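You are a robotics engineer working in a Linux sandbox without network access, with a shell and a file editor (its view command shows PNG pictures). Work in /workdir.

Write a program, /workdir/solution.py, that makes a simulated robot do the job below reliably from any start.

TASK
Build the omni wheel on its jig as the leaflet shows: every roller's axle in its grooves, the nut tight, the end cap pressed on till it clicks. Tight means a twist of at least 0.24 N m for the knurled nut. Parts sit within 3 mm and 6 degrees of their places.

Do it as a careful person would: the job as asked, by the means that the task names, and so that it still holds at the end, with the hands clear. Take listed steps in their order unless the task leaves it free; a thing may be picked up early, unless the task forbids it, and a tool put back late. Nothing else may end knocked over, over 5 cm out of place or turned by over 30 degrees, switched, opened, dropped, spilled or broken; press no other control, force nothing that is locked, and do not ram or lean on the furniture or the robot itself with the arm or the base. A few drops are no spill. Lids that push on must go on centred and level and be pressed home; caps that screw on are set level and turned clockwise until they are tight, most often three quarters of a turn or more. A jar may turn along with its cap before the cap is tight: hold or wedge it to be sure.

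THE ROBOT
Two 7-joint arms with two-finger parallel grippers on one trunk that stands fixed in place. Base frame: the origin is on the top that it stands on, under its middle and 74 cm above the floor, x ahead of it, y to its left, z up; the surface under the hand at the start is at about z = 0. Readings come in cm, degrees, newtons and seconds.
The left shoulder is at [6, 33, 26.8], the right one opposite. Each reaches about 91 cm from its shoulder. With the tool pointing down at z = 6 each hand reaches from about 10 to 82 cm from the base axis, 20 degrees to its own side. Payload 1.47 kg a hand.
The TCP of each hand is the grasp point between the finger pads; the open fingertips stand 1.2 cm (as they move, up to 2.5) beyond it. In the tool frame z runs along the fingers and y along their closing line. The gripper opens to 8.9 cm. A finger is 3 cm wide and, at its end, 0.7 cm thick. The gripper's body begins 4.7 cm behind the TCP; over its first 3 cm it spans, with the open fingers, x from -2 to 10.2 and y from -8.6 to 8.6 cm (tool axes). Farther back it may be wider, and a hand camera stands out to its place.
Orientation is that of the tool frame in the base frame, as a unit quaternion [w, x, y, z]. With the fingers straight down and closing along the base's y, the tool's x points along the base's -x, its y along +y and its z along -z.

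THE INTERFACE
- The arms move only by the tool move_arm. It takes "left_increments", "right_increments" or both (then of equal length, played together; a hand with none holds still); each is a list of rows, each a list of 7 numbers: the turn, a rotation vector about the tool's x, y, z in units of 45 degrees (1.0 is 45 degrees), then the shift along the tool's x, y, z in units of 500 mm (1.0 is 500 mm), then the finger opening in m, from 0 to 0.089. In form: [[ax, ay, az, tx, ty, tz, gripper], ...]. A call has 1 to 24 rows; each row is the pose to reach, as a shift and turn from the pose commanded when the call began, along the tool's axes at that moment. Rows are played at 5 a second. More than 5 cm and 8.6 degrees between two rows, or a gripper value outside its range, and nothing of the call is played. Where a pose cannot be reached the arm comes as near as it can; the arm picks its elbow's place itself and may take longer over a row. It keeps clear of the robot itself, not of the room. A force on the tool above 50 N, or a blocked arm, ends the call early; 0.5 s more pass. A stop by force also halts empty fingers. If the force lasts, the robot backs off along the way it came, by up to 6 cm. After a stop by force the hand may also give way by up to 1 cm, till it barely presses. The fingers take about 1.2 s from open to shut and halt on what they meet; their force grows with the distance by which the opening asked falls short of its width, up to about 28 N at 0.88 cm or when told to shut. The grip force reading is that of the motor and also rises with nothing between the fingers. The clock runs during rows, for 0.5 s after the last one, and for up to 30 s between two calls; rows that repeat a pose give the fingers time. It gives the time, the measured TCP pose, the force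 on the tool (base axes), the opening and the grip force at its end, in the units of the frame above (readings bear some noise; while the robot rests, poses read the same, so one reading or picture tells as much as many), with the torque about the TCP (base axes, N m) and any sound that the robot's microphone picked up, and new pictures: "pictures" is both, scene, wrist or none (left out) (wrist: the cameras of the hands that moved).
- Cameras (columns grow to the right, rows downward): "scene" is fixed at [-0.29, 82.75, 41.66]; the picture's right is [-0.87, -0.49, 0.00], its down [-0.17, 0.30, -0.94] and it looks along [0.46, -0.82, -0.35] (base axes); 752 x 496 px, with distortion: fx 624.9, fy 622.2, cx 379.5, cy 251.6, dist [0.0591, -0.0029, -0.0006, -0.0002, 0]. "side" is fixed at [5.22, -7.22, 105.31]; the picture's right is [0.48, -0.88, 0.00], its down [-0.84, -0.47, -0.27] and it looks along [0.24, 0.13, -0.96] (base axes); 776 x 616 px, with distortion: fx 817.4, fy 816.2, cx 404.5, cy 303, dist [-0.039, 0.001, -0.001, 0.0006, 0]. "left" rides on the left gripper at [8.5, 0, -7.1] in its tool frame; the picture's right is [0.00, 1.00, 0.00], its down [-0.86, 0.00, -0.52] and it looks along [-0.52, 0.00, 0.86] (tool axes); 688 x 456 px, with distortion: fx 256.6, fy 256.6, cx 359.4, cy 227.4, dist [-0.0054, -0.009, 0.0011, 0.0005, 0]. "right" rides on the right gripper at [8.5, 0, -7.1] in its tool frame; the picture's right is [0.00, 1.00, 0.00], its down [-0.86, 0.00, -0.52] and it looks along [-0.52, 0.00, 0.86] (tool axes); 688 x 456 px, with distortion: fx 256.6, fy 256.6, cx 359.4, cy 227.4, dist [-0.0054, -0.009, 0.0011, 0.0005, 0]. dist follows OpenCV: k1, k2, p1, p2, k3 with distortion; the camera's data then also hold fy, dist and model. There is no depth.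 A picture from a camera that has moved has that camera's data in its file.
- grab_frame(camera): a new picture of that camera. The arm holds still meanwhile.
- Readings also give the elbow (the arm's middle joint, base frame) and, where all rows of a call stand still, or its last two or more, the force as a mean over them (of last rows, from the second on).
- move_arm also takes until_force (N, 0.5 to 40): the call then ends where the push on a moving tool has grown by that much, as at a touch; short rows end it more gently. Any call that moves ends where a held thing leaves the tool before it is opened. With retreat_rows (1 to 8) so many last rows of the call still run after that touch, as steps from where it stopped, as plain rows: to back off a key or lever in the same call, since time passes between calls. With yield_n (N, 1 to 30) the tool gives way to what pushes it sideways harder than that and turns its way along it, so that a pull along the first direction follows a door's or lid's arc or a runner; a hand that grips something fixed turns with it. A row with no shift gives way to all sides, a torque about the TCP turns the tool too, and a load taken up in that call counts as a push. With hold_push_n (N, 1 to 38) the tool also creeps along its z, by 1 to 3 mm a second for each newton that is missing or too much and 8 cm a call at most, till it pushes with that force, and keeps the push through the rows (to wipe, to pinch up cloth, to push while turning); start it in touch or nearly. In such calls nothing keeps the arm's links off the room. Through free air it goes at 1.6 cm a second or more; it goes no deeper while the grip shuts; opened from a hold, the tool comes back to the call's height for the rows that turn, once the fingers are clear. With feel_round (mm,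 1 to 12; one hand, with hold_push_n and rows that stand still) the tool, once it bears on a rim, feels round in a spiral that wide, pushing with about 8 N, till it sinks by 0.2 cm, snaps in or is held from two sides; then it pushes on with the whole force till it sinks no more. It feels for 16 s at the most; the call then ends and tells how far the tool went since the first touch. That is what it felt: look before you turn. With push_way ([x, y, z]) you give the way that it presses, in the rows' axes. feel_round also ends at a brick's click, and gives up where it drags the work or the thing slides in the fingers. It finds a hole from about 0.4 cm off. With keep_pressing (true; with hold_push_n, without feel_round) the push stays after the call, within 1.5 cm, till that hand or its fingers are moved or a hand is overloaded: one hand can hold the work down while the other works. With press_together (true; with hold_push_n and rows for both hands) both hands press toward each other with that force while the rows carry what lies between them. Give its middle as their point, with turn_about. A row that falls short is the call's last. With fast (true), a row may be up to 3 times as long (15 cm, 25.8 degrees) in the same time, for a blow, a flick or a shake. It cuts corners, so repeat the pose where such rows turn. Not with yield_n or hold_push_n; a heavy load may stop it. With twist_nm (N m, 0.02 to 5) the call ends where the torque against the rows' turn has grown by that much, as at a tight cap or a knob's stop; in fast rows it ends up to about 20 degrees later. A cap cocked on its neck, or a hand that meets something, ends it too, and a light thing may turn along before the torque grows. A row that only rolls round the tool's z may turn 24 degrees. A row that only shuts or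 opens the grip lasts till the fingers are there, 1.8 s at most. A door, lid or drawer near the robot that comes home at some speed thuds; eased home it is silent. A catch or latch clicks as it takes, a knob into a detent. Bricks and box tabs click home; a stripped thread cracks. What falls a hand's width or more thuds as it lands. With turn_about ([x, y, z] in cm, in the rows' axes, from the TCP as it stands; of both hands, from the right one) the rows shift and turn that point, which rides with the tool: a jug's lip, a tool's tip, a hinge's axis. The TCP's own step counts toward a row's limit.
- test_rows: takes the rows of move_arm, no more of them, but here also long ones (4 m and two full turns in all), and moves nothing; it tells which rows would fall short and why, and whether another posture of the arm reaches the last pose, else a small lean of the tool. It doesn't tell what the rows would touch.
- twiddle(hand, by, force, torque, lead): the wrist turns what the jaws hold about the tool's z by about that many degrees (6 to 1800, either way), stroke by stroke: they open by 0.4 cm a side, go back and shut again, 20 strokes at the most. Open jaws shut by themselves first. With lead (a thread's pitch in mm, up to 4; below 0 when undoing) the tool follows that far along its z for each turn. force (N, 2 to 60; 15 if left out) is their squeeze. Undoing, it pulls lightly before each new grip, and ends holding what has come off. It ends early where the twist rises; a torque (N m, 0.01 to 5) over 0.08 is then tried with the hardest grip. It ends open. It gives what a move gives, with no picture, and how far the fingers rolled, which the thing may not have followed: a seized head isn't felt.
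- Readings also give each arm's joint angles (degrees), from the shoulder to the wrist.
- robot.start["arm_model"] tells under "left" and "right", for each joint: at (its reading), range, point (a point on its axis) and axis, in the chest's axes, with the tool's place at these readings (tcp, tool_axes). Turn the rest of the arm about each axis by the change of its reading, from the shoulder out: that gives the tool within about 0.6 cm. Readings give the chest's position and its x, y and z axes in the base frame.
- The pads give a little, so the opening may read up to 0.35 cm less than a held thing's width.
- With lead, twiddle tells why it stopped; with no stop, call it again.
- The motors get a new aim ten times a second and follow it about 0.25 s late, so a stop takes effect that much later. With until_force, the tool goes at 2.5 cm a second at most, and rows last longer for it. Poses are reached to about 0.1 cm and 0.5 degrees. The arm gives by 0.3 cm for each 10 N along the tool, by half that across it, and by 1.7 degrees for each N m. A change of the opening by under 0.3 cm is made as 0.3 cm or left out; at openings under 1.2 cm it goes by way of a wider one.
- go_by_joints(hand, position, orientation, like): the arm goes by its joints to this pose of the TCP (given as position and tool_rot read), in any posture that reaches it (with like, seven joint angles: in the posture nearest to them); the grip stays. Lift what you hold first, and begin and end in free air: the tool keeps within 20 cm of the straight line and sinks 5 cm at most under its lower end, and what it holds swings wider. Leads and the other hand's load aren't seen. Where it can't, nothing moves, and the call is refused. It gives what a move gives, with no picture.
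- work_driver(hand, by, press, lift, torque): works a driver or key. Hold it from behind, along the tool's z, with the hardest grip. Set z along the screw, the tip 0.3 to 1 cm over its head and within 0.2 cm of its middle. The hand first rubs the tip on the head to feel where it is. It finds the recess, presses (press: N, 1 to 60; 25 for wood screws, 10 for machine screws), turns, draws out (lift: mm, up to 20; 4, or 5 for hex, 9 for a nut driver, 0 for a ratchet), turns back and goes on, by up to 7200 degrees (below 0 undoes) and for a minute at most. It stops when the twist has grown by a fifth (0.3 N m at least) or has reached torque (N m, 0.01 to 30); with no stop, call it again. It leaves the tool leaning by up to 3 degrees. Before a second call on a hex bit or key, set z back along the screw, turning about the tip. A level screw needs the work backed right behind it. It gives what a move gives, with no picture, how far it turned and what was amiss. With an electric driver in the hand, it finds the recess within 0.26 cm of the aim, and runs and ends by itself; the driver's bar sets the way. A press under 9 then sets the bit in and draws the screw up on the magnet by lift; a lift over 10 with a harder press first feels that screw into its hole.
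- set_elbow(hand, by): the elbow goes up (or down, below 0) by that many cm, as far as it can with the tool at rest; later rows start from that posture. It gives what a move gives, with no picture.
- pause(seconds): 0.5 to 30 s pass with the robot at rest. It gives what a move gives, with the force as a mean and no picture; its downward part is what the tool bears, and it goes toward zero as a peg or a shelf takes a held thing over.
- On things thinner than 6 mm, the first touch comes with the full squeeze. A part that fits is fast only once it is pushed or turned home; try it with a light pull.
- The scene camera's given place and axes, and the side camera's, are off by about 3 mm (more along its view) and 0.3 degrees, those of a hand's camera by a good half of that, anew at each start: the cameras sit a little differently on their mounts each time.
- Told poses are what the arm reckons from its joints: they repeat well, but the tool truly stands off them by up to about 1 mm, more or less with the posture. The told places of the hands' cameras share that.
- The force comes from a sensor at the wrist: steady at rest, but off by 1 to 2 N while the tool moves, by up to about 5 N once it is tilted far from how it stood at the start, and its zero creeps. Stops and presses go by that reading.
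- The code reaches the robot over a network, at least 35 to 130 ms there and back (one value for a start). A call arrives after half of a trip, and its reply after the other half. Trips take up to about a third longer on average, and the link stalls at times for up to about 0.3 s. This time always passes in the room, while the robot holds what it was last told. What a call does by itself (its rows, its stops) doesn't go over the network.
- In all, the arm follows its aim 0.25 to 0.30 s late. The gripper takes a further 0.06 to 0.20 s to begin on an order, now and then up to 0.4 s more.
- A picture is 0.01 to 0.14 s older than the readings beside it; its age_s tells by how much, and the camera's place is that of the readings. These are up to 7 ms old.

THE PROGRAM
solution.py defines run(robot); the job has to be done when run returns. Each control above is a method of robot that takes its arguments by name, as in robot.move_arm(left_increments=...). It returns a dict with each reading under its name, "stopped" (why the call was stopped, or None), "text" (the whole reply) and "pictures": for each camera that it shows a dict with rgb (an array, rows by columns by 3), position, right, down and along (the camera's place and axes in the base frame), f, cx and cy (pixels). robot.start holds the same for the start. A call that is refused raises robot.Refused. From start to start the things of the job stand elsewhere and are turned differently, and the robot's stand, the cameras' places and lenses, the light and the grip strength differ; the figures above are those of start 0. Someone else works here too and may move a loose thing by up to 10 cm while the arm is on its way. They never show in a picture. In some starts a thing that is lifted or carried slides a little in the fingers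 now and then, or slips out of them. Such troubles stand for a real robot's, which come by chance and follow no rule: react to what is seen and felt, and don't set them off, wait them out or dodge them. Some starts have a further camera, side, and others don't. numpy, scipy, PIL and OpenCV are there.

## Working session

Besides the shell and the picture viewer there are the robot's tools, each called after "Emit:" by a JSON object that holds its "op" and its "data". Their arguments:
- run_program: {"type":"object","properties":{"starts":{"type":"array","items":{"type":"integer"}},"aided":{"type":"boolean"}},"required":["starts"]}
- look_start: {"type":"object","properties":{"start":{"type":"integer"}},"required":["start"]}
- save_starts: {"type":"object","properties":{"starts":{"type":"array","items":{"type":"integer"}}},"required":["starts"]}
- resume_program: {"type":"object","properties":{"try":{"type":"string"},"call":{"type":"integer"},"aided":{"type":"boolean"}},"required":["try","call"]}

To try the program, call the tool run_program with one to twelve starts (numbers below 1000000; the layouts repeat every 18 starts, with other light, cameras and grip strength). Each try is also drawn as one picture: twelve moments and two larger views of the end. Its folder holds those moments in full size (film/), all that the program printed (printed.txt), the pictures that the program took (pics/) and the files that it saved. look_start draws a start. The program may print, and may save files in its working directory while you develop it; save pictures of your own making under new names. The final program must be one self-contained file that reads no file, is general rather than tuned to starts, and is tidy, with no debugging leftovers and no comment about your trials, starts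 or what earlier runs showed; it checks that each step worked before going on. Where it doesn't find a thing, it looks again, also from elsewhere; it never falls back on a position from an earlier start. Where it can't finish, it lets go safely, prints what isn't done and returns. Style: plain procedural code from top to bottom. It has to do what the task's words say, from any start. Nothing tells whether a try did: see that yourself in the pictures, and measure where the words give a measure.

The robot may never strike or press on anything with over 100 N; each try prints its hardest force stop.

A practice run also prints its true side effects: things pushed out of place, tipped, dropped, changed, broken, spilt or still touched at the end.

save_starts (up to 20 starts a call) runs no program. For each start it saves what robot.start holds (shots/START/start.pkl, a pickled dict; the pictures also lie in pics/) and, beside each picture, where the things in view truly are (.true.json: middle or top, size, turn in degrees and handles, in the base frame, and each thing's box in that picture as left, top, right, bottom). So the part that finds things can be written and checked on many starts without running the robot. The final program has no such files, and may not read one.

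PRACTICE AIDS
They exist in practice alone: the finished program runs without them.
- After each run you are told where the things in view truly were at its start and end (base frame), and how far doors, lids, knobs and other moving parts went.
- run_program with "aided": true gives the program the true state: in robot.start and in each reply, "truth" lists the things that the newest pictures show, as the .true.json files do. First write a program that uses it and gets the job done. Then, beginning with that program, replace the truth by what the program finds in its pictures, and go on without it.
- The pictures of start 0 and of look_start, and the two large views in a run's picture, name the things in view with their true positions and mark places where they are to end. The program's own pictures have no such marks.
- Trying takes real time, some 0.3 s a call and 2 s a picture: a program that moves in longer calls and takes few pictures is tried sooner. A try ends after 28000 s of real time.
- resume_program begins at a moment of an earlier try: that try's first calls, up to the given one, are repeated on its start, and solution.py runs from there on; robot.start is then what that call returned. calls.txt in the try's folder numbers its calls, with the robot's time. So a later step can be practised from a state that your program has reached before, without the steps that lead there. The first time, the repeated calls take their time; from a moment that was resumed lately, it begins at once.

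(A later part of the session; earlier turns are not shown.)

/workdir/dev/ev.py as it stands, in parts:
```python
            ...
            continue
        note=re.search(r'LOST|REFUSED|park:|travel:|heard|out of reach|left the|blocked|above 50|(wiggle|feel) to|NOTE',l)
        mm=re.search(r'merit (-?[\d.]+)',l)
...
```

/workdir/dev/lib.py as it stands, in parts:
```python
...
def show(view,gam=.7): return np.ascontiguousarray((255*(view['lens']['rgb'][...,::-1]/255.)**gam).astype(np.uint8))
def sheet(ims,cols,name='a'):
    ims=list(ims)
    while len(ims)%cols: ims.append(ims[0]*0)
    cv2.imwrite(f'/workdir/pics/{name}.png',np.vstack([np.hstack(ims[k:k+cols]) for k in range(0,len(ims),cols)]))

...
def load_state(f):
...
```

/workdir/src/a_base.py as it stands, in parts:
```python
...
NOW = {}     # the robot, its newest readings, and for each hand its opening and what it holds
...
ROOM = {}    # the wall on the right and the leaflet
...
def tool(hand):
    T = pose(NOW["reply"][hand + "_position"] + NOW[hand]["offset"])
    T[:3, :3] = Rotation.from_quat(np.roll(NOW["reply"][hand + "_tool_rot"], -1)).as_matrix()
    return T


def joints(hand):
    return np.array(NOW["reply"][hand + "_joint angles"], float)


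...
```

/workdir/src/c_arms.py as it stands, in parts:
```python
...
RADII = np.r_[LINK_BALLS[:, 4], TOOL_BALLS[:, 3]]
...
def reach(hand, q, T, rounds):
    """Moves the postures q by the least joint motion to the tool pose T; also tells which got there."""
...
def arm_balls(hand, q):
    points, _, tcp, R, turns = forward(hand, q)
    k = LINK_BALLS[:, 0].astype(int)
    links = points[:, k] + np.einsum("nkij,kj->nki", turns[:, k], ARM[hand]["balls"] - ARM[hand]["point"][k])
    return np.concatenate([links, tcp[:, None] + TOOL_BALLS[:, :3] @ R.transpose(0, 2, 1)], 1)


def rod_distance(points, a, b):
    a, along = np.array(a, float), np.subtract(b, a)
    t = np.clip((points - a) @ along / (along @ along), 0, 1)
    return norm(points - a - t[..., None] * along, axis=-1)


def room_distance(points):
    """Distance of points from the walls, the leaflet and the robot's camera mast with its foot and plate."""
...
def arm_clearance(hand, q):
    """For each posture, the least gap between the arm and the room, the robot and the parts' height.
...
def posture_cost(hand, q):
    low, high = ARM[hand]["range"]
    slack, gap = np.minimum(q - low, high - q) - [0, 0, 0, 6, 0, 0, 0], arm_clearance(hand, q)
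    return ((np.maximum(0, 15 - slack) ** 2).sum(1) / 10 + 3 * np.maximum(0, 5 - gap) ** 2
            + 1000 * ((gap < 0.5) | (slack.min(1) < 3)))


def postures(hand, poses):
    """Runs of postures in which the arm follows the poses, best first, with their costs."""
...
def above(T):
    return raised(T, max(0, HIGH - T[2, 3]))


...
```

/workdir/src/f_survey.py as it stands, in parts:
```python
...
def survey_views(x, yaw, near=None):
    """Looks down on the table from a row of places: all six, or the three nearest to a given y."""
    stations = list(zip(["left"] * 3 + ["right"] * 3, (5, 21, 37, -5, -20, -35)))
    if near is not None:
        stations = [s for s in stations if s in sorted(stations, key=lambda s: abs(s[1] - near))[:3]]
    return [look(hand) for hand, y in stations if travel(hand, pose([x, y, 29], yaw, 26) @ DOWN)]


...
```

```bash
cd /workdir && sed -i "s/'LOST|REFUSED|/'leant|LOST|REFUSED|/" dev/ev.py; grep -h "leant" runs/032_start57/log.txt | cut -c1-300; grep -h "^\[.*\] *[a-z_]* stopped=" runs/0[123]*/log.txt | sed -E 's/^[^]]*\] *//; s/[-+]?[0-9]+(\.[0-9]+)?/#/g; s/left|right/H/g' | tr '|' '\n' | sed 's/^ *//; s/ *$//' | cut -c1-110 | sort | uniq -c | sort -rn | head -32
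cat > /tmp/q.py <<'EOF'
exec(open('/workdir/dev/lib.py').read())
views,things,truth=load_state('033_start64/d480_search.pkl')
print(ROOM['wall'],NOW['reply']['right_joint angles'],NOW['reply']['left_joint angles'],[v['tool'][:3,3].round(1) for v in views])
sheet([cv2.resize(show(v),(516,342)) for v in views],3)
EOF
python3 /tmp/q.py
```

```text
[301 t538 r467]       move_arm stopped=None | the right forearm leant on something, up to 24 N
[302 t540 r468]       go_by_joints stopped=None | the right forearm leant on something, up to 17 N
    371 stopped in row # (H hand): the force on the tool changed by as much as was asked; the commanded pose now lies 
    371 move_arm stopped=stopped in row # (H hand): the force on the tool changed by as much as was asked; the command
    300 stops so far: #
    205 move_arm stopped=None
    146 go_by_joints stopped=None
     95 strokes: #
     95 fingers rolled: #
     62 twiddle stopped=None
     37 heard: thud
     36 the H tool went since the first touch: [#, #, #]
     35 stopped in row # (H hand): it sank and bears again, or is held from two sides; the commanded pose is now the m
     35 move_arm stopped=stopped in row # (H hand): it sank and bears again, or is held from two sides; the commanded 
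     26 H hand out of reach, approached as far as the arm can: row # (row #: the arm would meet the other arm; short b
     25 twiddle stopped=the twist at the wrist rose to the torque asked for
     25 stopped: the twist at the wrist rose to the torque asked for
     25 heard: snap
      8 the H forearm leant on something, up to # N
      7 stopped in row # (H hand): the held thing H the tool; the commanded pose is now the measured one
      7 move_arm stopped=stopped in row # (H hand): the held thing H the tool; the commanded pose is now the measured 
      6 stopped (H hand): the held thing H the tool; the commanded pose is now the measured one
      6 go_by_joints stopped=stopped (H hand): the held thing H the tool; the commanded pose is now the measured one
      4 pause stopped=None
      3 twiddle stopped=the grip shut on nothing
      3 stopped: the grip shut on nothing
      2 twiddle stopped=the jaws are shut, and hold nothing
      2 twiddle stopped=it has come off its thread and is still held
      2 stopped: the jaws are shut, and hold nothing
      2 stopped: it has come off its thread and is still held
      2 stopped (H hand): the arm was blocked; the commanded pose is now the measured one
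      2 go_by_joints stopped=stopped (H hand): the arm was blocked; the commanded pose is now the measured one
      2 H hand out of reach, approached as far as the arm can: row # (row #: the arm is stretched; short by # cm and #
      1 twiddle stopped=it turns too hard, or the strokes slip, at about # N m
-54.2 [-57.4, -62.3, 1.8, 152.2, -156.0, -76.1, 120.9] [-37.4, -45.2, 21.5, 134.4, 15.0, 88.8, 157.8] [array([20.,  5., 29.]), array([20. , 21. , 28.9]), array([20., 37., 29.]), array([20., -5., 29.]), array([ 20.1, -19.8,  29. ]), array([ 20., -35.,  29.])]
```

```bash
cd /workdir && python3 dev/ev.py 032_start57 288 306 | grep -v detect | cut -c1-170; ls runs/032_start57/ | grep -E "^[cd](29|30)" | tr '\n' ' '; sed -n '290,304p' runs/032_start57/calls.txt | tr '\n' ';'; ls runs/032_start57/film | tr '\n' ' '
```

```text
== 032_start57
288 grip [-0.07 0.02 -0.01 0. -0.58 0.08] merit 0.69 0 | true-est [0.05 -0.01 0.05] dyaw -0.5 tilt 32
288 wheel [-0.02 0.03 0.02] top [-0.02 0.05 0.05] | true-est [-0.01 0.02 -0.03] dyaw -0.2 tilt 0
291 grip [-0.02 0.01 0.01 -0. -0.16 0.48] merit 0.70 0 | true-est [0.1 0.03 0.05] dyaw 0.2 tilt 32
291 wheel [-0.01 -0.03 0.09] top [-0.01 -0.02 0.1] | true-est [-0. 0.04 -0.03] dyaw -0.3 tilt 0
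293 miss [0.02 -0.07 -0.03 -0.17 -0.04 0.02]
294 lowered to -0.12 False F [-1.0, -0.4, 2.9] M [-0.09, 0.02, -0.02] w 2.76
300 wheel [0.03 0.02 -0.32] top [0.03 0.03 -0.54] | true-est [-0.03 0.01 -0.03] dyaw 0.2 tilt 0
300 placed [0.07 -0.02 0.03 0. 0.24 0.62] merit 0.74 | true-est [-0.1 -0.03 0.02] dyaw -0.4 tilt 26
300 turn in seat left middle spider 0 cost 4 gap 1.09
300 turn in seat right middle spider 0 cost 4 gap 1.09
300 plan middle spider (38.16 -7.56 0.00 y14.5 t0.0) cost 8 right (([-0. , 0. , 3.8]), ([-135., 0., 0.]), 6.44, '')
301 move_arm stopped=None | the right forearm leant on something, up to 24 N
302 go_by_joints stopped=None | the right forearm leant on something, up to 17 N
304 pick (38.16 -7.56 0.00 y14.5 t0.0) -> (38.17 -7.58 0.00 y14.4 t0.0) merit 0.83 | true-est [-0.07 0.08 0.04] dyaw 0.6 tilt 0
   repeats: {}
c300.pkl d291_insert.pkl d291_insert0.jpg d300_placed.pkl d300_placed0.jpg d300_placed1.jpg d304_pick.pkl d304_pick0.jpg 290 522.0 s move_arm;291 522.1 s grab_frame;292 523.5 s move_arm;293 524.4 s move_arm;294 529.0 s move_arm;295 530.5 s move_arm;296 531.9 s move_arm;297 532.9 s move_arm;298 533.0 s grab_frame;299 534.3 s move_arm;300 534.4 s grab_frame;301 538.0 s move_arm;302 539.8 s go_by_joints;303 541.2 s move_arm;304 541.3 s grab_frame;00_0s.png 01_51s.png 02_78s.png 03_136s.png 04_190s.png 05_264s.png 06_327s.png 07_465s.png 08_644s.png 09_836s.png 10_955s.png 11_1136s.png 
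```

```bash
cd /workdir && cat > /tmp/q.py <<'EOF'
exec(open('/workdir/dev/lib.py').read())
def report(h,q):
    b=arm_balls(h,q[None])[0]
    print('q',q.round(), 'clear %.1f cost %.0f'%(arm_clearance(h,q[None])[0],posture_cost(h,q[None])[0]))
    for k in range(5,17): print('  ',k,b[k].round(1),'room %.1f'%(room_distance(b[k])-RADII[k]), 'mast %.1f'%(rod_distance(b[k], [-1, 0, 11], [-19, 0, 80]) - 2.3-RADII[k]),'wall %.1f'%(b[k][1]-ROOM['wall']-RADII[k]))
load_state('032_start57/c300.pkl'); print(tool('right')[:3], ROOM['wall'])
q=joints('right'); report('right',q)
q2,ok=reach('right',q[None],above(tool('right')),10); report('right',q2[0])
load_state('032_start57/d304_pick.pkl'); print(joints('right'))
views,_,_=load_state('033_start64/d480_search.pkl')
q=joints('right')
for run,c in list(zip(*postures('right',[views[4]['tool']])))[:40:8]: print(run[0].round(),round(c),arm_clearance('right',run).round(1))
EOF
python3 /tmp/q.py
```

```text
[[ 1.   -0.    0.02 23.94]
 [-0.01 -0.85  0.53 -6.37]
 [ 0.01 -0.53 -0.85 10.43]] -54.599999999999994
q [ 58. -27.  -3. 172.  66.  17.  -6.] clear 3.4 cost 22
   5 [  1.7 -40.4  55.3] room 9.0 mast 35.2 wall 9.0
   6 [  8.3 -45.   55.1] room 4.1 mast 41.5 wall 4.1
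   7 [ 11.4 -39.5  52.6] room 9.9 mast 37.9 wall 9.9
   8 [ 12.3 -31.9  50. ] room 17.9 mast 32.1 wall 17.9
   9 [ 10.6 -27.2  46. ] room 22.9 mast 27.0 wall 22.9
   10 [ 12.3 -25.2  40.6] room 25.1 mast 25.8 wall 25.1
   11 [ 13.8 -25.6  33.5] room 21.5 mast 26.2 wall 25.0
   12 [ 15.4 -23.8  28.5] room 18.9 mast 24.7 wall 26.5
   13 [ 16.  -18.8  31.7] room 19.4 mast 22.1 wall 31.5
   14 [ 23.5 -20.3  32.6] room 21.6 mast 28.8 wall 29.8
   15 [ 23.6 -17.1  27.6] room 19.9 mast 26.3 wall 33.2
   16 [ 23.7 -13.8  22.3] room 18.2 mast 23.5 wall 36.5
q [ 43. -47.   4. 168.  39.  40.  20.] clear -1.4 cost 1131
   5 [ -7.4 -44.9  50.6] room 4.5 mast 37.5 wall 4.5
   6 [ -1.8 -50.5  50.9] room -1.4 mast 43.6 wall -1.4
   7 [  2.7 -45.3  51.1] room 4.1 mast 39.9 wall 4.1
   8 [  5.3 -37.8  51.3] room 12.0 mast 34.0 wall 12.0
   9 [  5.5 -32.   48.5] room 18.1 mast 28.9 wall 18.1
   10 [  9.6 -29.3  44.9] room 21.0 mast 28.2 wall 21.0
   11 [ 14.7 -28.9  39.8] room 21.7 mast 30.3 wall 21.7
   12 [ 18.4 -26.5  36.4] room 23.8 mast 30.0 wall 23.8
   13 [ 16.4 -21.7  39.4] room 25.8 mast 25.8 wall 28.6
   14 [ 23.5 -20.4  42.2] room 29.7 mast 30.8 wall 29.7
   15 [ 23.6 -17.2  37.1] room 24.8 mast 28.3 wall 33.1
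   16 [ 23.7 -13.8  31.8] room 19.5 mast 25.7 wall 36.5
[ 35.5   1.5   2.8 139.9   0.1  38.7 -21.3]
[  5. -97.  29. 160.  25.  89.  14.] 12 [6.]
[ -13. -106.   29.  158.   34.   98.    0.] 16 [5.1]
[ -26. -113.   26.  157.   40.  107.  -10.] 36 [3.2]
```

View /workdir/runs/032_start57/film/07_465s.png

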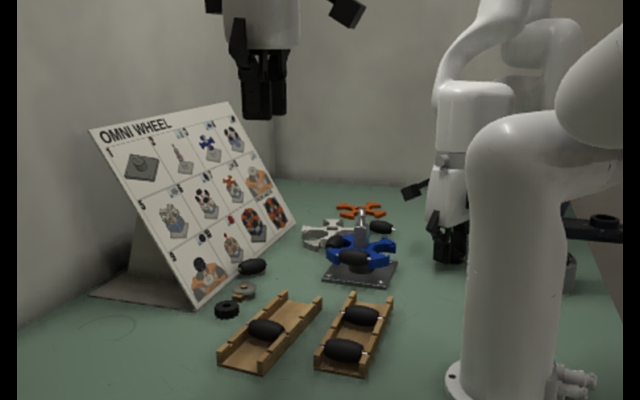

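```bash
cd /workdir && cat > /tmp/q.py <<'EOF'
exec(open('/workdir/dev/lib.py').read())
load_state('033_start64/d466_search.pkl')
def call(name,**a):
    h=a.get('hand')
    if name=='go_by_joints':
        q0=joints(h); q=np.array(a['like']); way=q0+np.linspace(0,1,21)[:,None]*(q-q0)
        b=arm_balls(h,way)
        print(h,np.round(a['position']),q.round(),'min clear %.1f end %.1f'%(arm_clearance(h,way).min(),arm_clearance(h,way)[-1]),'elbow',b[-1,6].round(1),'wall',(b[:,:,1]-RADII-ROOM['wall']).min().round(1), 'xmin',(b[-1,:,0]-RADII).min().round(1), 'zmax',(b[-1,:,2]+RADII).max().round(1))
        NOW['reply'].update({h+'_joint angles':q,h+'_position':np.array(a['position']),h+'_tool_rot':a['orientation']})
        if h=='right': print(b[-1,4:12].round(0).tolist())
    else: print(name)
    return {'stopped':None,'text':''}
look=lambda h:None
survey_views(20,180)
EOF
python3 /tmp/q.py
```

```text
right [ 33. -35.  33.] [-35. -45.  20. 135.  14.  88. 159.] min clear 6.8 end 10.6 elbow [ -9.7 -29.1  53.1] wall 12.0 xmin -15.2 zmax 64.1
[[-6.0, -24.0, 45.0], [-7.0, -22.0, 51.0], [-10.0, -29.0, 53.0], [-4.0, -30.0, 56.0], [3.0, -28.0, 59.0], [9.0, -26.0, 58.0], [15.0, -29.0, 58.0], [19.0, -35.0, 58.0]]
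left [20.  5. 29.] [ 40. -48.  32. 146.  -0.  65.  65.] min clear 10.6 end 10.6 elbow [-3.7 46.3 52.8] wall 52.5 xmin -15.4 zmax 60.7
left [20. 21. 29.] [ 39. -85.  16. 162.  -1.  83.  43.] min clear 8.2 end 8.2 elbow [-12.5  55.7  36.5] wall 52.5 xmin -22.6 zmax 57.1
left [20. 37. 29.] [ -18. -102.   -7.  165.    1.   92.  -17.] min clear 4.8 end 4.8 elbow [-24.7  32.2  24.8] wall 68.5 xmin -30.2 zmax 57.1
left [33. 35. 33.] [-37. -45.  21. 134.  15.  89. 158.] min clear 4.8 end 10.6 elbow [-9.6 28.3 53. ] wall 68.9 xmin -15.1 zmax 64.0
right [20. -5. 29.] [ 24. -57.  42. 146.  14.  67.  51.] min clear 5.4 end 5.4 elbow [-10.9 -43.3  50.4] wall 5.4 xmin -21.2 zmax 58.3
[[-12.0, -40.0, 41.0], [-16.0, -39.0, 46.0], [-11.0, -43.0, 50.0], [-9.0, -37.0, 53.0], [-8.0, -29.0, 53.0], [-7.0, -24.0, 51.0], [-2.0, -20.0, 51.0], [5.0, -18.0, 51.0]]
right [ 20. -20.  29.] [  4. -98.  28. 160.  25.  90.  13.] min clear 5.1 end 5.8 elbow [-23.7 -39.9  31.2] wall 5.1 xmin -29.2 zmax 57.1
[[-18.0, -34.0, 25.0], [-24.0, -33.0, 27.0], [-24.0, -40.0, 31.0], [-21.0, -37.0, 36.0], [-17.0, -30.0, 40.0], [-13.0, -26.0, 41.0], [-7.0, -25.0, 43.0], [-1.0, -28.0, 46.0]]
right [ 20. -35.  29.] [ -26. -103.   -1.  165.   10.   95.  -24.] min clear 4.3 end 4.3 elbow [-24.2 -27.   24.9] wall 8.8 xmin -29.7 zmax 57.1
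[[-15.0, -22.0, 23.0], [-21.0, -20.0, 25.0], [-24.0, -27.0, 25.0], [-21.0, -28.0, 31.0], [-17.0, -27.0, 37.0], [-11.0, -25.0, 40.0], [-7.0, -28.0, 42.0], [-3.0, -34.0, 45.0]]
```

View /workdir/pics/a.png

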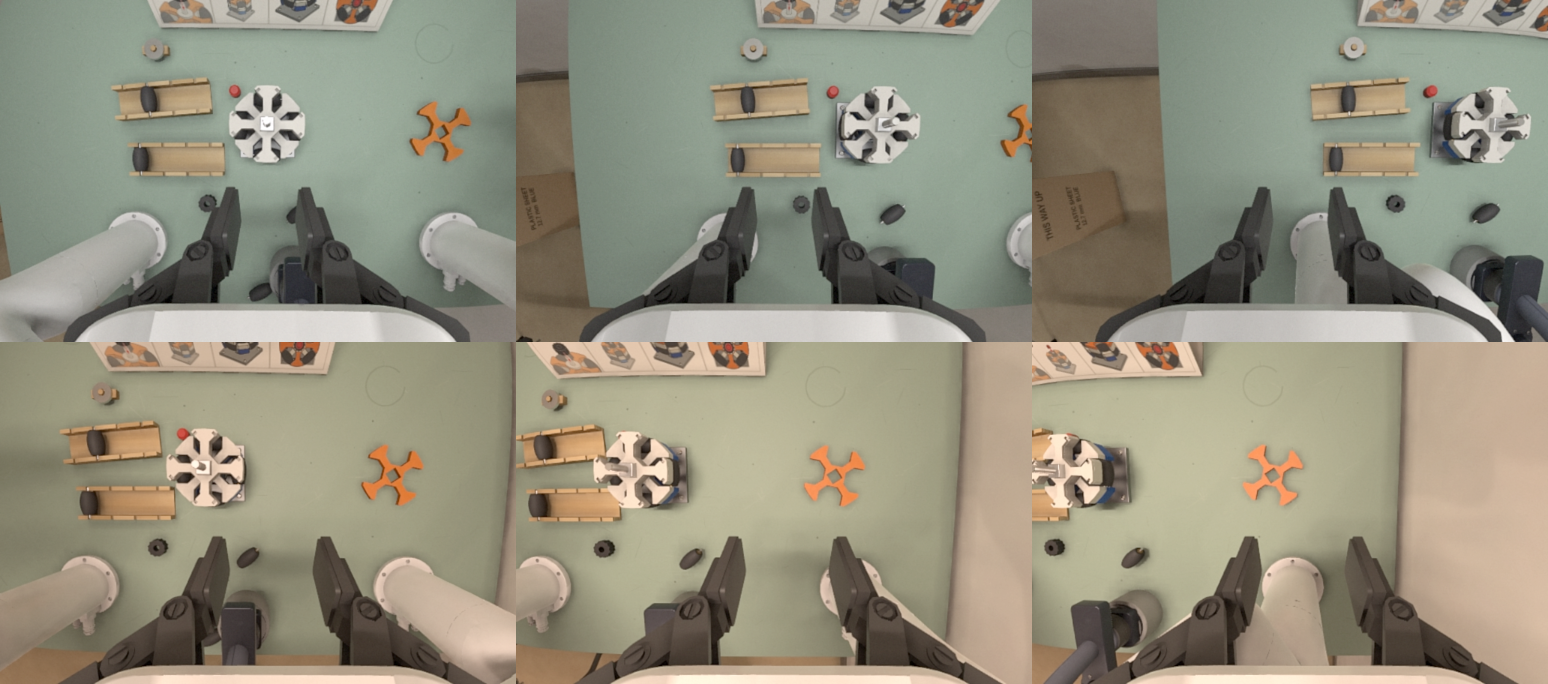

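```bash
cd /workdir && ls src dev && wc -l src/*.py && cat src/a_base.py src/c_arms.py
```

```text
dev:
base.py
build.sh
c1.py
c2.py
c3.py
cal.py
cal2.py
cat.py
e1.py
e2.py
e3.py
e4.py
ev.py
final.sh
g1.py
he5.pkl
hooks.py
k1.py
k2.py
k3.py
k4.py
k5.py
k6.py
kin.py
lib.py
m1.py
m2.py
m3.py
m4.py
m5.py
meas.py
r1.py
r2.py
rect.py
sheet.py
show.py
sub.py
t1.py
t2.py
t3.py
t4.py
t5.py
t6.py
t7.py
t8.py
t9.py
u1.py
u2.py
u3.py
u4.py
u5.py
v1.py
v2.py
v3.py
w1.py
w2.py
w3.py
x1.py
x_drop.py
x_stress.py

src:
a_base.py
b_shapes.py
c_arms.py
d_camera.py
e_fit.py
f_survey.py
g_pick.py
h_place.py
i_finish.py
z_run.py
   75 src/a_base.py
  163 src/b_shapes.py
  262 src/c_arms.py
   92 src/d_camera.py
  207 src/e_fit.py
  135 src/f_survey.py
  350 src/g_pick.py
  171 src/h_place.py
   87 src/i_finish.py
  108 src/z_run.py
 1650 total
"""Builds the omni wheel on its jig. Lengths are in cm, angles in degrees, poses are 4 x 4 matrices."""
import functools
import itertools
import math

import cv2
import numpy as np
from numpy.linalg import inv, norm
from scipy.spatial import cKDTree
from scipy.spatial.transform import Rotation

HANDS = ("left", "right")
DOWN = np.diag([-1.0, 1.0, -1.0, 1.0])  # fingers down, camera looking along x
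NOW = {}     # the robot, its newest readings, and for each hand its opening and what it holds
ARM = {}     # kinematics of each arm
MOUNT = {}   # pose of each hand's camera in its tool frame
ROOM = {}    # the wall on the right and the leaflet
THINGS = []  # what has been found: kind, pose, and whether it is built in
TRIED = []   # grips that have been tried: hand and tool pose


# ---------------------------------------------------------------- poses

def pose(place=(0, 0, 0), yaw=0, pitch=0, roll=0):
    T = np.eye(4)
    T[:3, :3] = Rotation.from_euler("ZYX", [yaw, pitch, roll], degrees=True).as_matrix()
    T[:3, 3] = place
    return T


def put(T, points):
    return np.asarray(points) @ T[:3, :3].T + T[:3, 3]


def nudged(T, step, axes=np.eye(3)):
    """T shifted by step[:3] and turned about its own origin by step[3:], both along the given axes."""
    step = np.r_[step, np.zeros(6 - len(step))]
    out = T.copy()
    out[:3, 3] += axes @ step[:3]
    out[:3, :3] = Rotation.from_rotvec(axes @ step[3:], degrees=True).as_matrix() @ T[:3, :3]
    return out


def raised(T, height):
    return nudged(T, [0, 0, height])


def step_between(A, B, axes=np.eye(3)):
    """The step that nudges A into B."""
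    turn = Rotation.from_matrix(B[:3, :3] @ A[:3, :3].T).as_rotvec(degrees=True)
    return np.r_[axes.T @ (B[:3, 3] - A[:3, 3]), axes.T @ turn]


def yaw_of(T):
    return math.degrees(math.atan2(T[1, 0], T[0, 0]))


def tool(hand):
    T = pose(NOW["reply"][hand + "_position"] + NOW[hand]["offset"])
    T[:3, :3] = Rotation.from_quat(np.roll(NOW["reply"][hand + "_tool_rot"], -1)).as_matrix()
    return T


def joints(hand):
    return np.array(NOW["reply"][hand + "_joint angles"], float)


def width(hand):
    return NOW["reply"][hand + "_width"]


def other(hand):
    return HANDS[hand == "left"]


# ---------------------------------------------------------------- arms

# Balls that enclose the right arm (the left is its mirror): link, place from the shoulder at zero angles, radius.
LINK_BALLS = np.array([
    [1, 0, 7, 0, 5.2], [1, 0, 7, 8, 5.2], [1, 0, 3.5, 13, 5], [1, 0, 0, 18, 5], [2, 2, 0, 24, 5],
    [2, 5.25, 0, 29.3, 5.2], [3, 5.25, -8, 29.3, 5.5], [3, 1.5, -7.5, 35, 5.2], [3, -2.5, -4, 41, 4.8],
    [3, -2.5, 0, 46, 4.5], [4, -2.5, -1, 52, 4.3], [4, -2.5, -5, 58, 4], [4, -2.5, -6, 63.5, 4.3],
    [5, -2.5, 0, 63.5, 4.3], [5, -10.1, 0, 62, 4.5], [5, -10.1, 0, 68, 4.3]])
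TOOL_BALLS = np.array([[0, 0, -14, 4.3], [0, 0, -8.5, 4], [8.7, 0, -8, 2.3], [5.5, 0, -10.5, 1.5],
                       [-3.5, 0, -10, 2.3], [0, 4.5, -6, 2.2], [0, -4.5, -6, 2.2], [0, 0, 0, 2.5]])
RADII = np.r_[LINK_BALLS[:, 4], TOOL_BALLS[:, 3]]
BERTH = np.r_[np.full(len(RADII) - 3, 2.4), 3.9, 3.9, 2.4]  # what the robot keeps between these and its other arm
HIGH = 20  # height of the TCP at which a hand and its load pass over everything on the table


def load_arms(start):
    chest, axes = np.array(start["chest position"], float), np.array(start["chest axes"], float).T
    for hand, told in start["arm_model"].items():
        axis = np.array(told["axis"]) @ axes.T
        ARM[hand] = {"at": np.array(told["at"]), "range": np.array(told["range"]).T,
                     "point": np.array(told["point"]) @ axes.T + chest, "axis": axis / norm(axis, axis=1)[:, None],
                     "tcp": axes @ told["tcp"] + chest, "tool": axes @ np.array(told["tool_axes"]).T}
        point, axis, tcp, R, _ = [part[0] for part in forward(hand, np.zeros((1, 7)))]
        ARM[hand].update(at=np.zeros(7), point=point, axis=axis, tcp=tcp, tool=R,
                         balls=point[0] + LINK_BALLS[:, 1:4] * [1, 1 if hand == "right" else -1, 1])


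def forward(hand, q):
    """Joint points, joint axes, TCP, tool axes and link turns for the postures q (n x 7)."""
    arm, n = ARM[hand], len(q)
    R, shift = np.tile(np.eye(3), (n, 1, 1)), np.zeros((n, 3))
    points, axes, turns = np.empty((n, 7, 3)), np.empty((n, 7, 3)), np.empty((n, 7, 3, 3))
    angles = np.radians(q - arm["at"])[..., None, None]
    for i, (point, (x, y, z)) in enumerate(zip(arm["point"], arm["axis"])):
        points[:, i], axes[:, i] = R @ point + shift, R @ arm["axis"][i]
        K = np.array([[0, -z, y], [z, 0, -x], [-y, x, 0]])
        R = turns[:, i] = R @ (np.eye(3) + np.sin(angles[:, i]) * K + (1 - np.cos(angles[:, i])) * (K @ K))
        shift = points[:, i] - R @ point
    return points, axes, R @ arm["tcp"] + shift, R @ arm["tool"], turns


def reach(hand, q, T, rounds):
    """Moves the postures q by the least joint motion to the tool pose T; also tells which got there."""
    for _ in range(rounds):
        points, axes, tcp, R, _ = forward(hand, q)
        miss = np.c_[(T[:3, 3] - tcp) / 30, Rotation.from_matrix(T[:3, :3] @ R.transpose(0, 2, 1)).as_rotvec()]
        J = np.concatenate([np.cross(axes, tcp[:, None] - points) / 30, axes], 2)
        dq = np.degrees(J @ np.linalg.solve(J.transpose(0, 2, 1) @ J + 1e-3 * np.eye(6), miss[..., None]))[..., 0]
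        q = np.clip(q + dq * np.minimum(1, 25 / (abs(dq).max(1, keepdims=True) + 1e-9)), *ARM[hand]["range"])
    return q, norm(miss, axis=1) < 3e-3


def arm_balls(hand, q):
    points, _, tcp, R, turns = forward(hand, q)
    k = LINK_BALLS[:, 0].astype(int)
    links = points[:, k] + np.einsum("nkij,kj->nki", turns[:, k], ARM[hand]["balls"] - ARM[hand]["point"][k])
    return np.concatenate([links, tcp[:, None] + TOOL_BALLS[:, :3] @ R.transpose(0, 2, 1)], 1)


def rod_distance(points, a, b):
    a, along = np.array(a, float), np.subtract(b, a)
    t = np.clip((points - a) @ along / (along @ along), 0, 1)
    return norm(points - a - t[..., None] * along, axis=-1)


def room_distance(points):
    """Distance of points from the walls, the leaflet and the robot's camera mast with its foot and plate."""
    x, y, z = np.moveaxis(put(inv(ROOM["leaflet"]), points), -1, 0)
    board = np.maximum.reduce([0.587 * z - 0.81 * x, abs(y) - 21, z - 26.5])
    foot = np.maximum(norm(points[..., :2] - [-0.6, 0], axis=-1) - 5.5, points[..., 2] - 8)
    plate = abs(points - [-3, 0, 9.7]) - [10, 2.5, 1.4]
    return np.minimum.reduce([board, 20.5 - x, points[..., 1] - ROOM["wall"], foot,
                              norm(np.maximum(plate, 0), axis=-1) + np.minimum(plate.max(-1), 0),
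                              rod_distance(points, [-1, 0, 11], [-19, 0, 80]) - 2.3])


def arm_clearance(hand, q):
    """For each posture, the least gap between the arm and the room, the robot and the parts' height.
    Down among the parts the gripper is left to gripper_gap()."""
    balls, links = arm_balls(hand, q), len(LINK_BALLS)
    gap = room_distance(balls)
    gap[:, links:] += np.where(balls[:, -1:, 2] < HIGH - 3, 6, 1)
    gap[:, :links] = np.minimum(gap[:, :links], balls[:, :links, 2] - 11)
    for side in HANDS:
        shoulder, k = ARM[side]["point"][0], 8 * (side == hand)
        column = rod_distance(balls, shoulder * [1, 1, 0], shoulder) - 5.2 - BERTH * (side != hand)
        gap[:, k:] = np.minimum(gap, column)[:, k:]
    gap[:, 12:] = np.minimum(gap[:, 12:], (norm(balls[:, 12:, None] - balls[:, None, :4], axis=-1) - RADII[:4]).min(2))
    return (gap - RADII).min(1)


def gap_between_arms(hand, q, q_other):
    apart = norm(arm_balls(hand, q)[:, :, None] - arm_balls(other(hand), q_other[None])[0], axis=-1)
    return (apart - RADII - RADII[:, None] - np.maximum(BERTH, BERTH[:, None])).min((1, 2))


def posture_cost(hand, q):
    low, high = ARM[hand]["range"]
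    slack, gap = np.minimum(q - low, high - q) - [0, 0, 0, 6, 0, 0, 0], arm_clearance(hand, q)
    return ((np.maximum(0, 15 - slack) ** 2).sum(1) / 10 + 3 * np.maximum(0, 5 - gap) ** 2
            + 1000 * ((gap < 0.5) | (slack.min(1) < 3)))


def postures(hand, poses):
    """Runs of postures in which the arm follows the poses, best first, with their costs."""
    aim = poses[0][:3, 3] - ARM[hand]["point"][0]
    bearing = math.degrees(math.atan2(aim[1], aim[0])) * (1 if hand == "right" else -1)
    seeds = [[bearing + swing, lift, -swing * k, 130, -0.3 * swing, 70, roll] for swing in range(-100, 101, 20)
             for lift, k in ((-20, 1), (20, 1), (-50, 0.7)) for roll in (-100, 100)]
    first, ok = reach(hand, np.array([joints(hand)] + seeds), poses[0], 24)
    run = [first[ok]]
    if not ok.any():
        return [], np.zeros(0)
    cost = posture_cost(hand, run[0])
    for T in poses[1:]:
        q, ok = reach(hand, run[-1], T, 7)
        run, cost = run + [q], np.maximum(cost, posture_cost(hand, q) + 1000 * ~ok)
    cost += (abs(run[0][:, 2]) + abs(run[0][:, 4])) / 20 + abs(run[0] - joints(hand)).sum(1) / 60
    order = [i for i in np.argsort(cost) if cost[i] < 1000]
    return np.stack(run, 1)[order], cost[order]


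def call(name, **arguments):
    NOW["reply"] = getattr(NOW["robot"], name)(**arguments)
    NOW["heard"] += "".join(line for line in NOW["reply"]["text"].splitlines() if line.startswith("heard"))
    return NOW["reply"]


def aimed(hand):
    return NOW[hand]["aim"]


def note_aim(hand, T):
    """Keeps the pose that the arm has been sent to: rows count from it, and the measured pose scatters round it."""
    miss = step_between(T, tool(hand))
    log("      aim", hand, miss) if 0.14 < norm(miss[:3]) else None  # dbg
    NOW[hand]["aim"] = T if norm(miss[:3]) < 0.25 and norm(miss[3:]) < 1.5 else tool(hand)


def move(hand, T, opening=None, step=3.0, rest=0, **options):
    """Moves the tool along a straight line to T, or holds it still for None. Tells why it stopped early, if so."""
    if opening is not None:
        NOW[hand]["opening"] = opening
    while True:
        here = aimed(hand)
        way = np.zeros(6) if T is None else step_between(here, T, here[:3, :3])
        count = max(1, math.ceil(max(norm(way[:3]) / step, norm(way[3:]) / 7)))
        shares = np.minimum(1, np.arange(1, count + rest + 1) / count)[:24]
        rows = [[*(way[3:] * s / 45), *(way[:3] * s / 50), NOW[hand]["opening"] / 100] for s in shares]
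        reply = call("move_arm", **{hand + "_increments": np.array(rows).tolist()}, **options)
        stopped = reply["stopped"] or ("out of reach" if "out of reach" in reply["text"] else None)
        share = put(inv(here), tool(hand)[:3, 3]) @ way[:3] / (way[:3] @ way[:3] + 1e-9) if stopped else shares[-1]
        on_line = "hold_push_n" not in options and (not stopped or "row's line" in stopped)
        note_aim(hand, nudged(here, share * way, here[:3, :3]) if on_line else tool(hand))
        if stopped or count <= 24 or norm(step_between(here, tool(hand))) < 1:
            return stopped


def grip(hand, opening):
    move(hand, None, opening, rest=2)


def lift(hand):
    if aimed(hand)[2, 3] < HIGH - 0.5:
        move(hand, above(aimed(hand)))


def way_to(hand, run):
    """The postures from the present one to the end of a run, or None if the room or the parts are in the way."""
    way = joints(hand) + np.linspace(0, 1, 21)[:, None] * (run[0] - joints(hand))
    gap, heights = arm_clearance(hand, way), forward(hand, way)[2][:, 2]
    if gap.min() > min(1, gap[0] - 0.1, gap[-1] - 0.1) and heights.min() > min(HIGH, heights[0]) - 2.5:
        return np.vstack([way, run[1:]])
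    return None


def clear_of_other(hand, way, q_other):
    gap = gap_between_arms(hand, way, q_other)
    return gap.min() > min(0.5, gap[0] - 0.1) and gap[-1] > 0.5


def swing(hand, T, q):
    if NOW[hand]["thing"] and not holds(hand):
        return False
    try:
        call("go_by_joints", hand=hand, position=(T[:3, 3] - NOW[hand]["offset"]).tolist(), like=q.tolist(),
             orientation=np.roll(Rotation.from_matrix(T[:3, :3]).as_quat(), 1).tolist())
    except NOW["robot"].Refused:
        return False
    note_aim(hand, T)
    return norm(step_between(tool(hand), T)[:3]) < 1


def rest_poses(hand):
    side = 1 if hand == "left" else -1
    return [pose([33, 35 * side, 33]) @ DOWN, pose([30, 33 * side, 66], 0, -40) @ DOWN]


def swing_to(hand, T, passing=None):
    """Goes by the joints to T in the best posture with a clear way there that also clears the other arm's postures."""
    for run in postures(hand, [T])[0]:
        if passing is None or clear_of_other(other(hand), passing, run[0]):
            way = way_to(hand, run)
            if way is not None and clear_of_other(hand, way, joints(other(hand))) and swing(hand, T, run[0]):
                return True
    return False


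def park(hand, passing=None):
    """Takes a hand out of the way; if postures of the other arm are given, out of their way too."""
    if passing is None and any(norm((tool(hand) - T)[:3, 3]) < 2 for T in rest_poses(hand)):
        return True
    lift(hand)
    for attempt in range(3 if passing is None else 1):
        log("park: no way", hand, attempt, joints(hand)) if attempt else None  # dbg
        if attempt == 2:
            move(hand, above_middle(hand))
        if attempt > 0:
            swing_to(hand, aimed(hand))
        if any(swing_to(hand, T, passing) for T in rest_poses(hand)):
            return True
    return False


def above(T):
    return raised(T, max(0, HIGH - T[2, 3]))


def above_middle(hand):
    """The tool as it is turned now, high over the middle of the table."""
    return nudged(tool(hand), [28, 0, 28] - tool(hand)[:3, 3])


def travel(hand, *poses):
    """Brings the tool over the table to above the first pose, ready to go on through all of them."""
    poses = [above(poses[0]), *poses]
    if not len(postures(hand, poses)[0]):
        return False
    park(other(hand))
    lift(hand)
    for detour in (None, rest_poses(hand)[0], pose([30, 0, 30]) @ DOWN):
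        if NOW[hand]["thing"] and not holds(hand):
            break
        if detour is not None:
            log("travel: detour", hand, joints(hand))  # dbg
            if not go_over(hand, [detour]):
                continue
        if go_over(hand, poses):
            return True
    return False


def go_over(hand, poses):
    """Goes by the joints to the first pose, in a posture that suits the others too; the other arm makes room."""
    ways = [way for run in postures(hand, poses)[0][:25] for way in [way_to(hand, run)] if way is not None]
    clear = [way for way in ways if clear_of_other(hand, way, joints(other(hand)))]
    if any(swing(hand, poses[0], way[20]) for way in clear[:4]):
        return True
    log("go over: making room", hand, len(ways), len(clear))  # dbg
    return any(park(other(hand), way) and swing(hand, poses[0], way[20]) for way in ways[:5])
```

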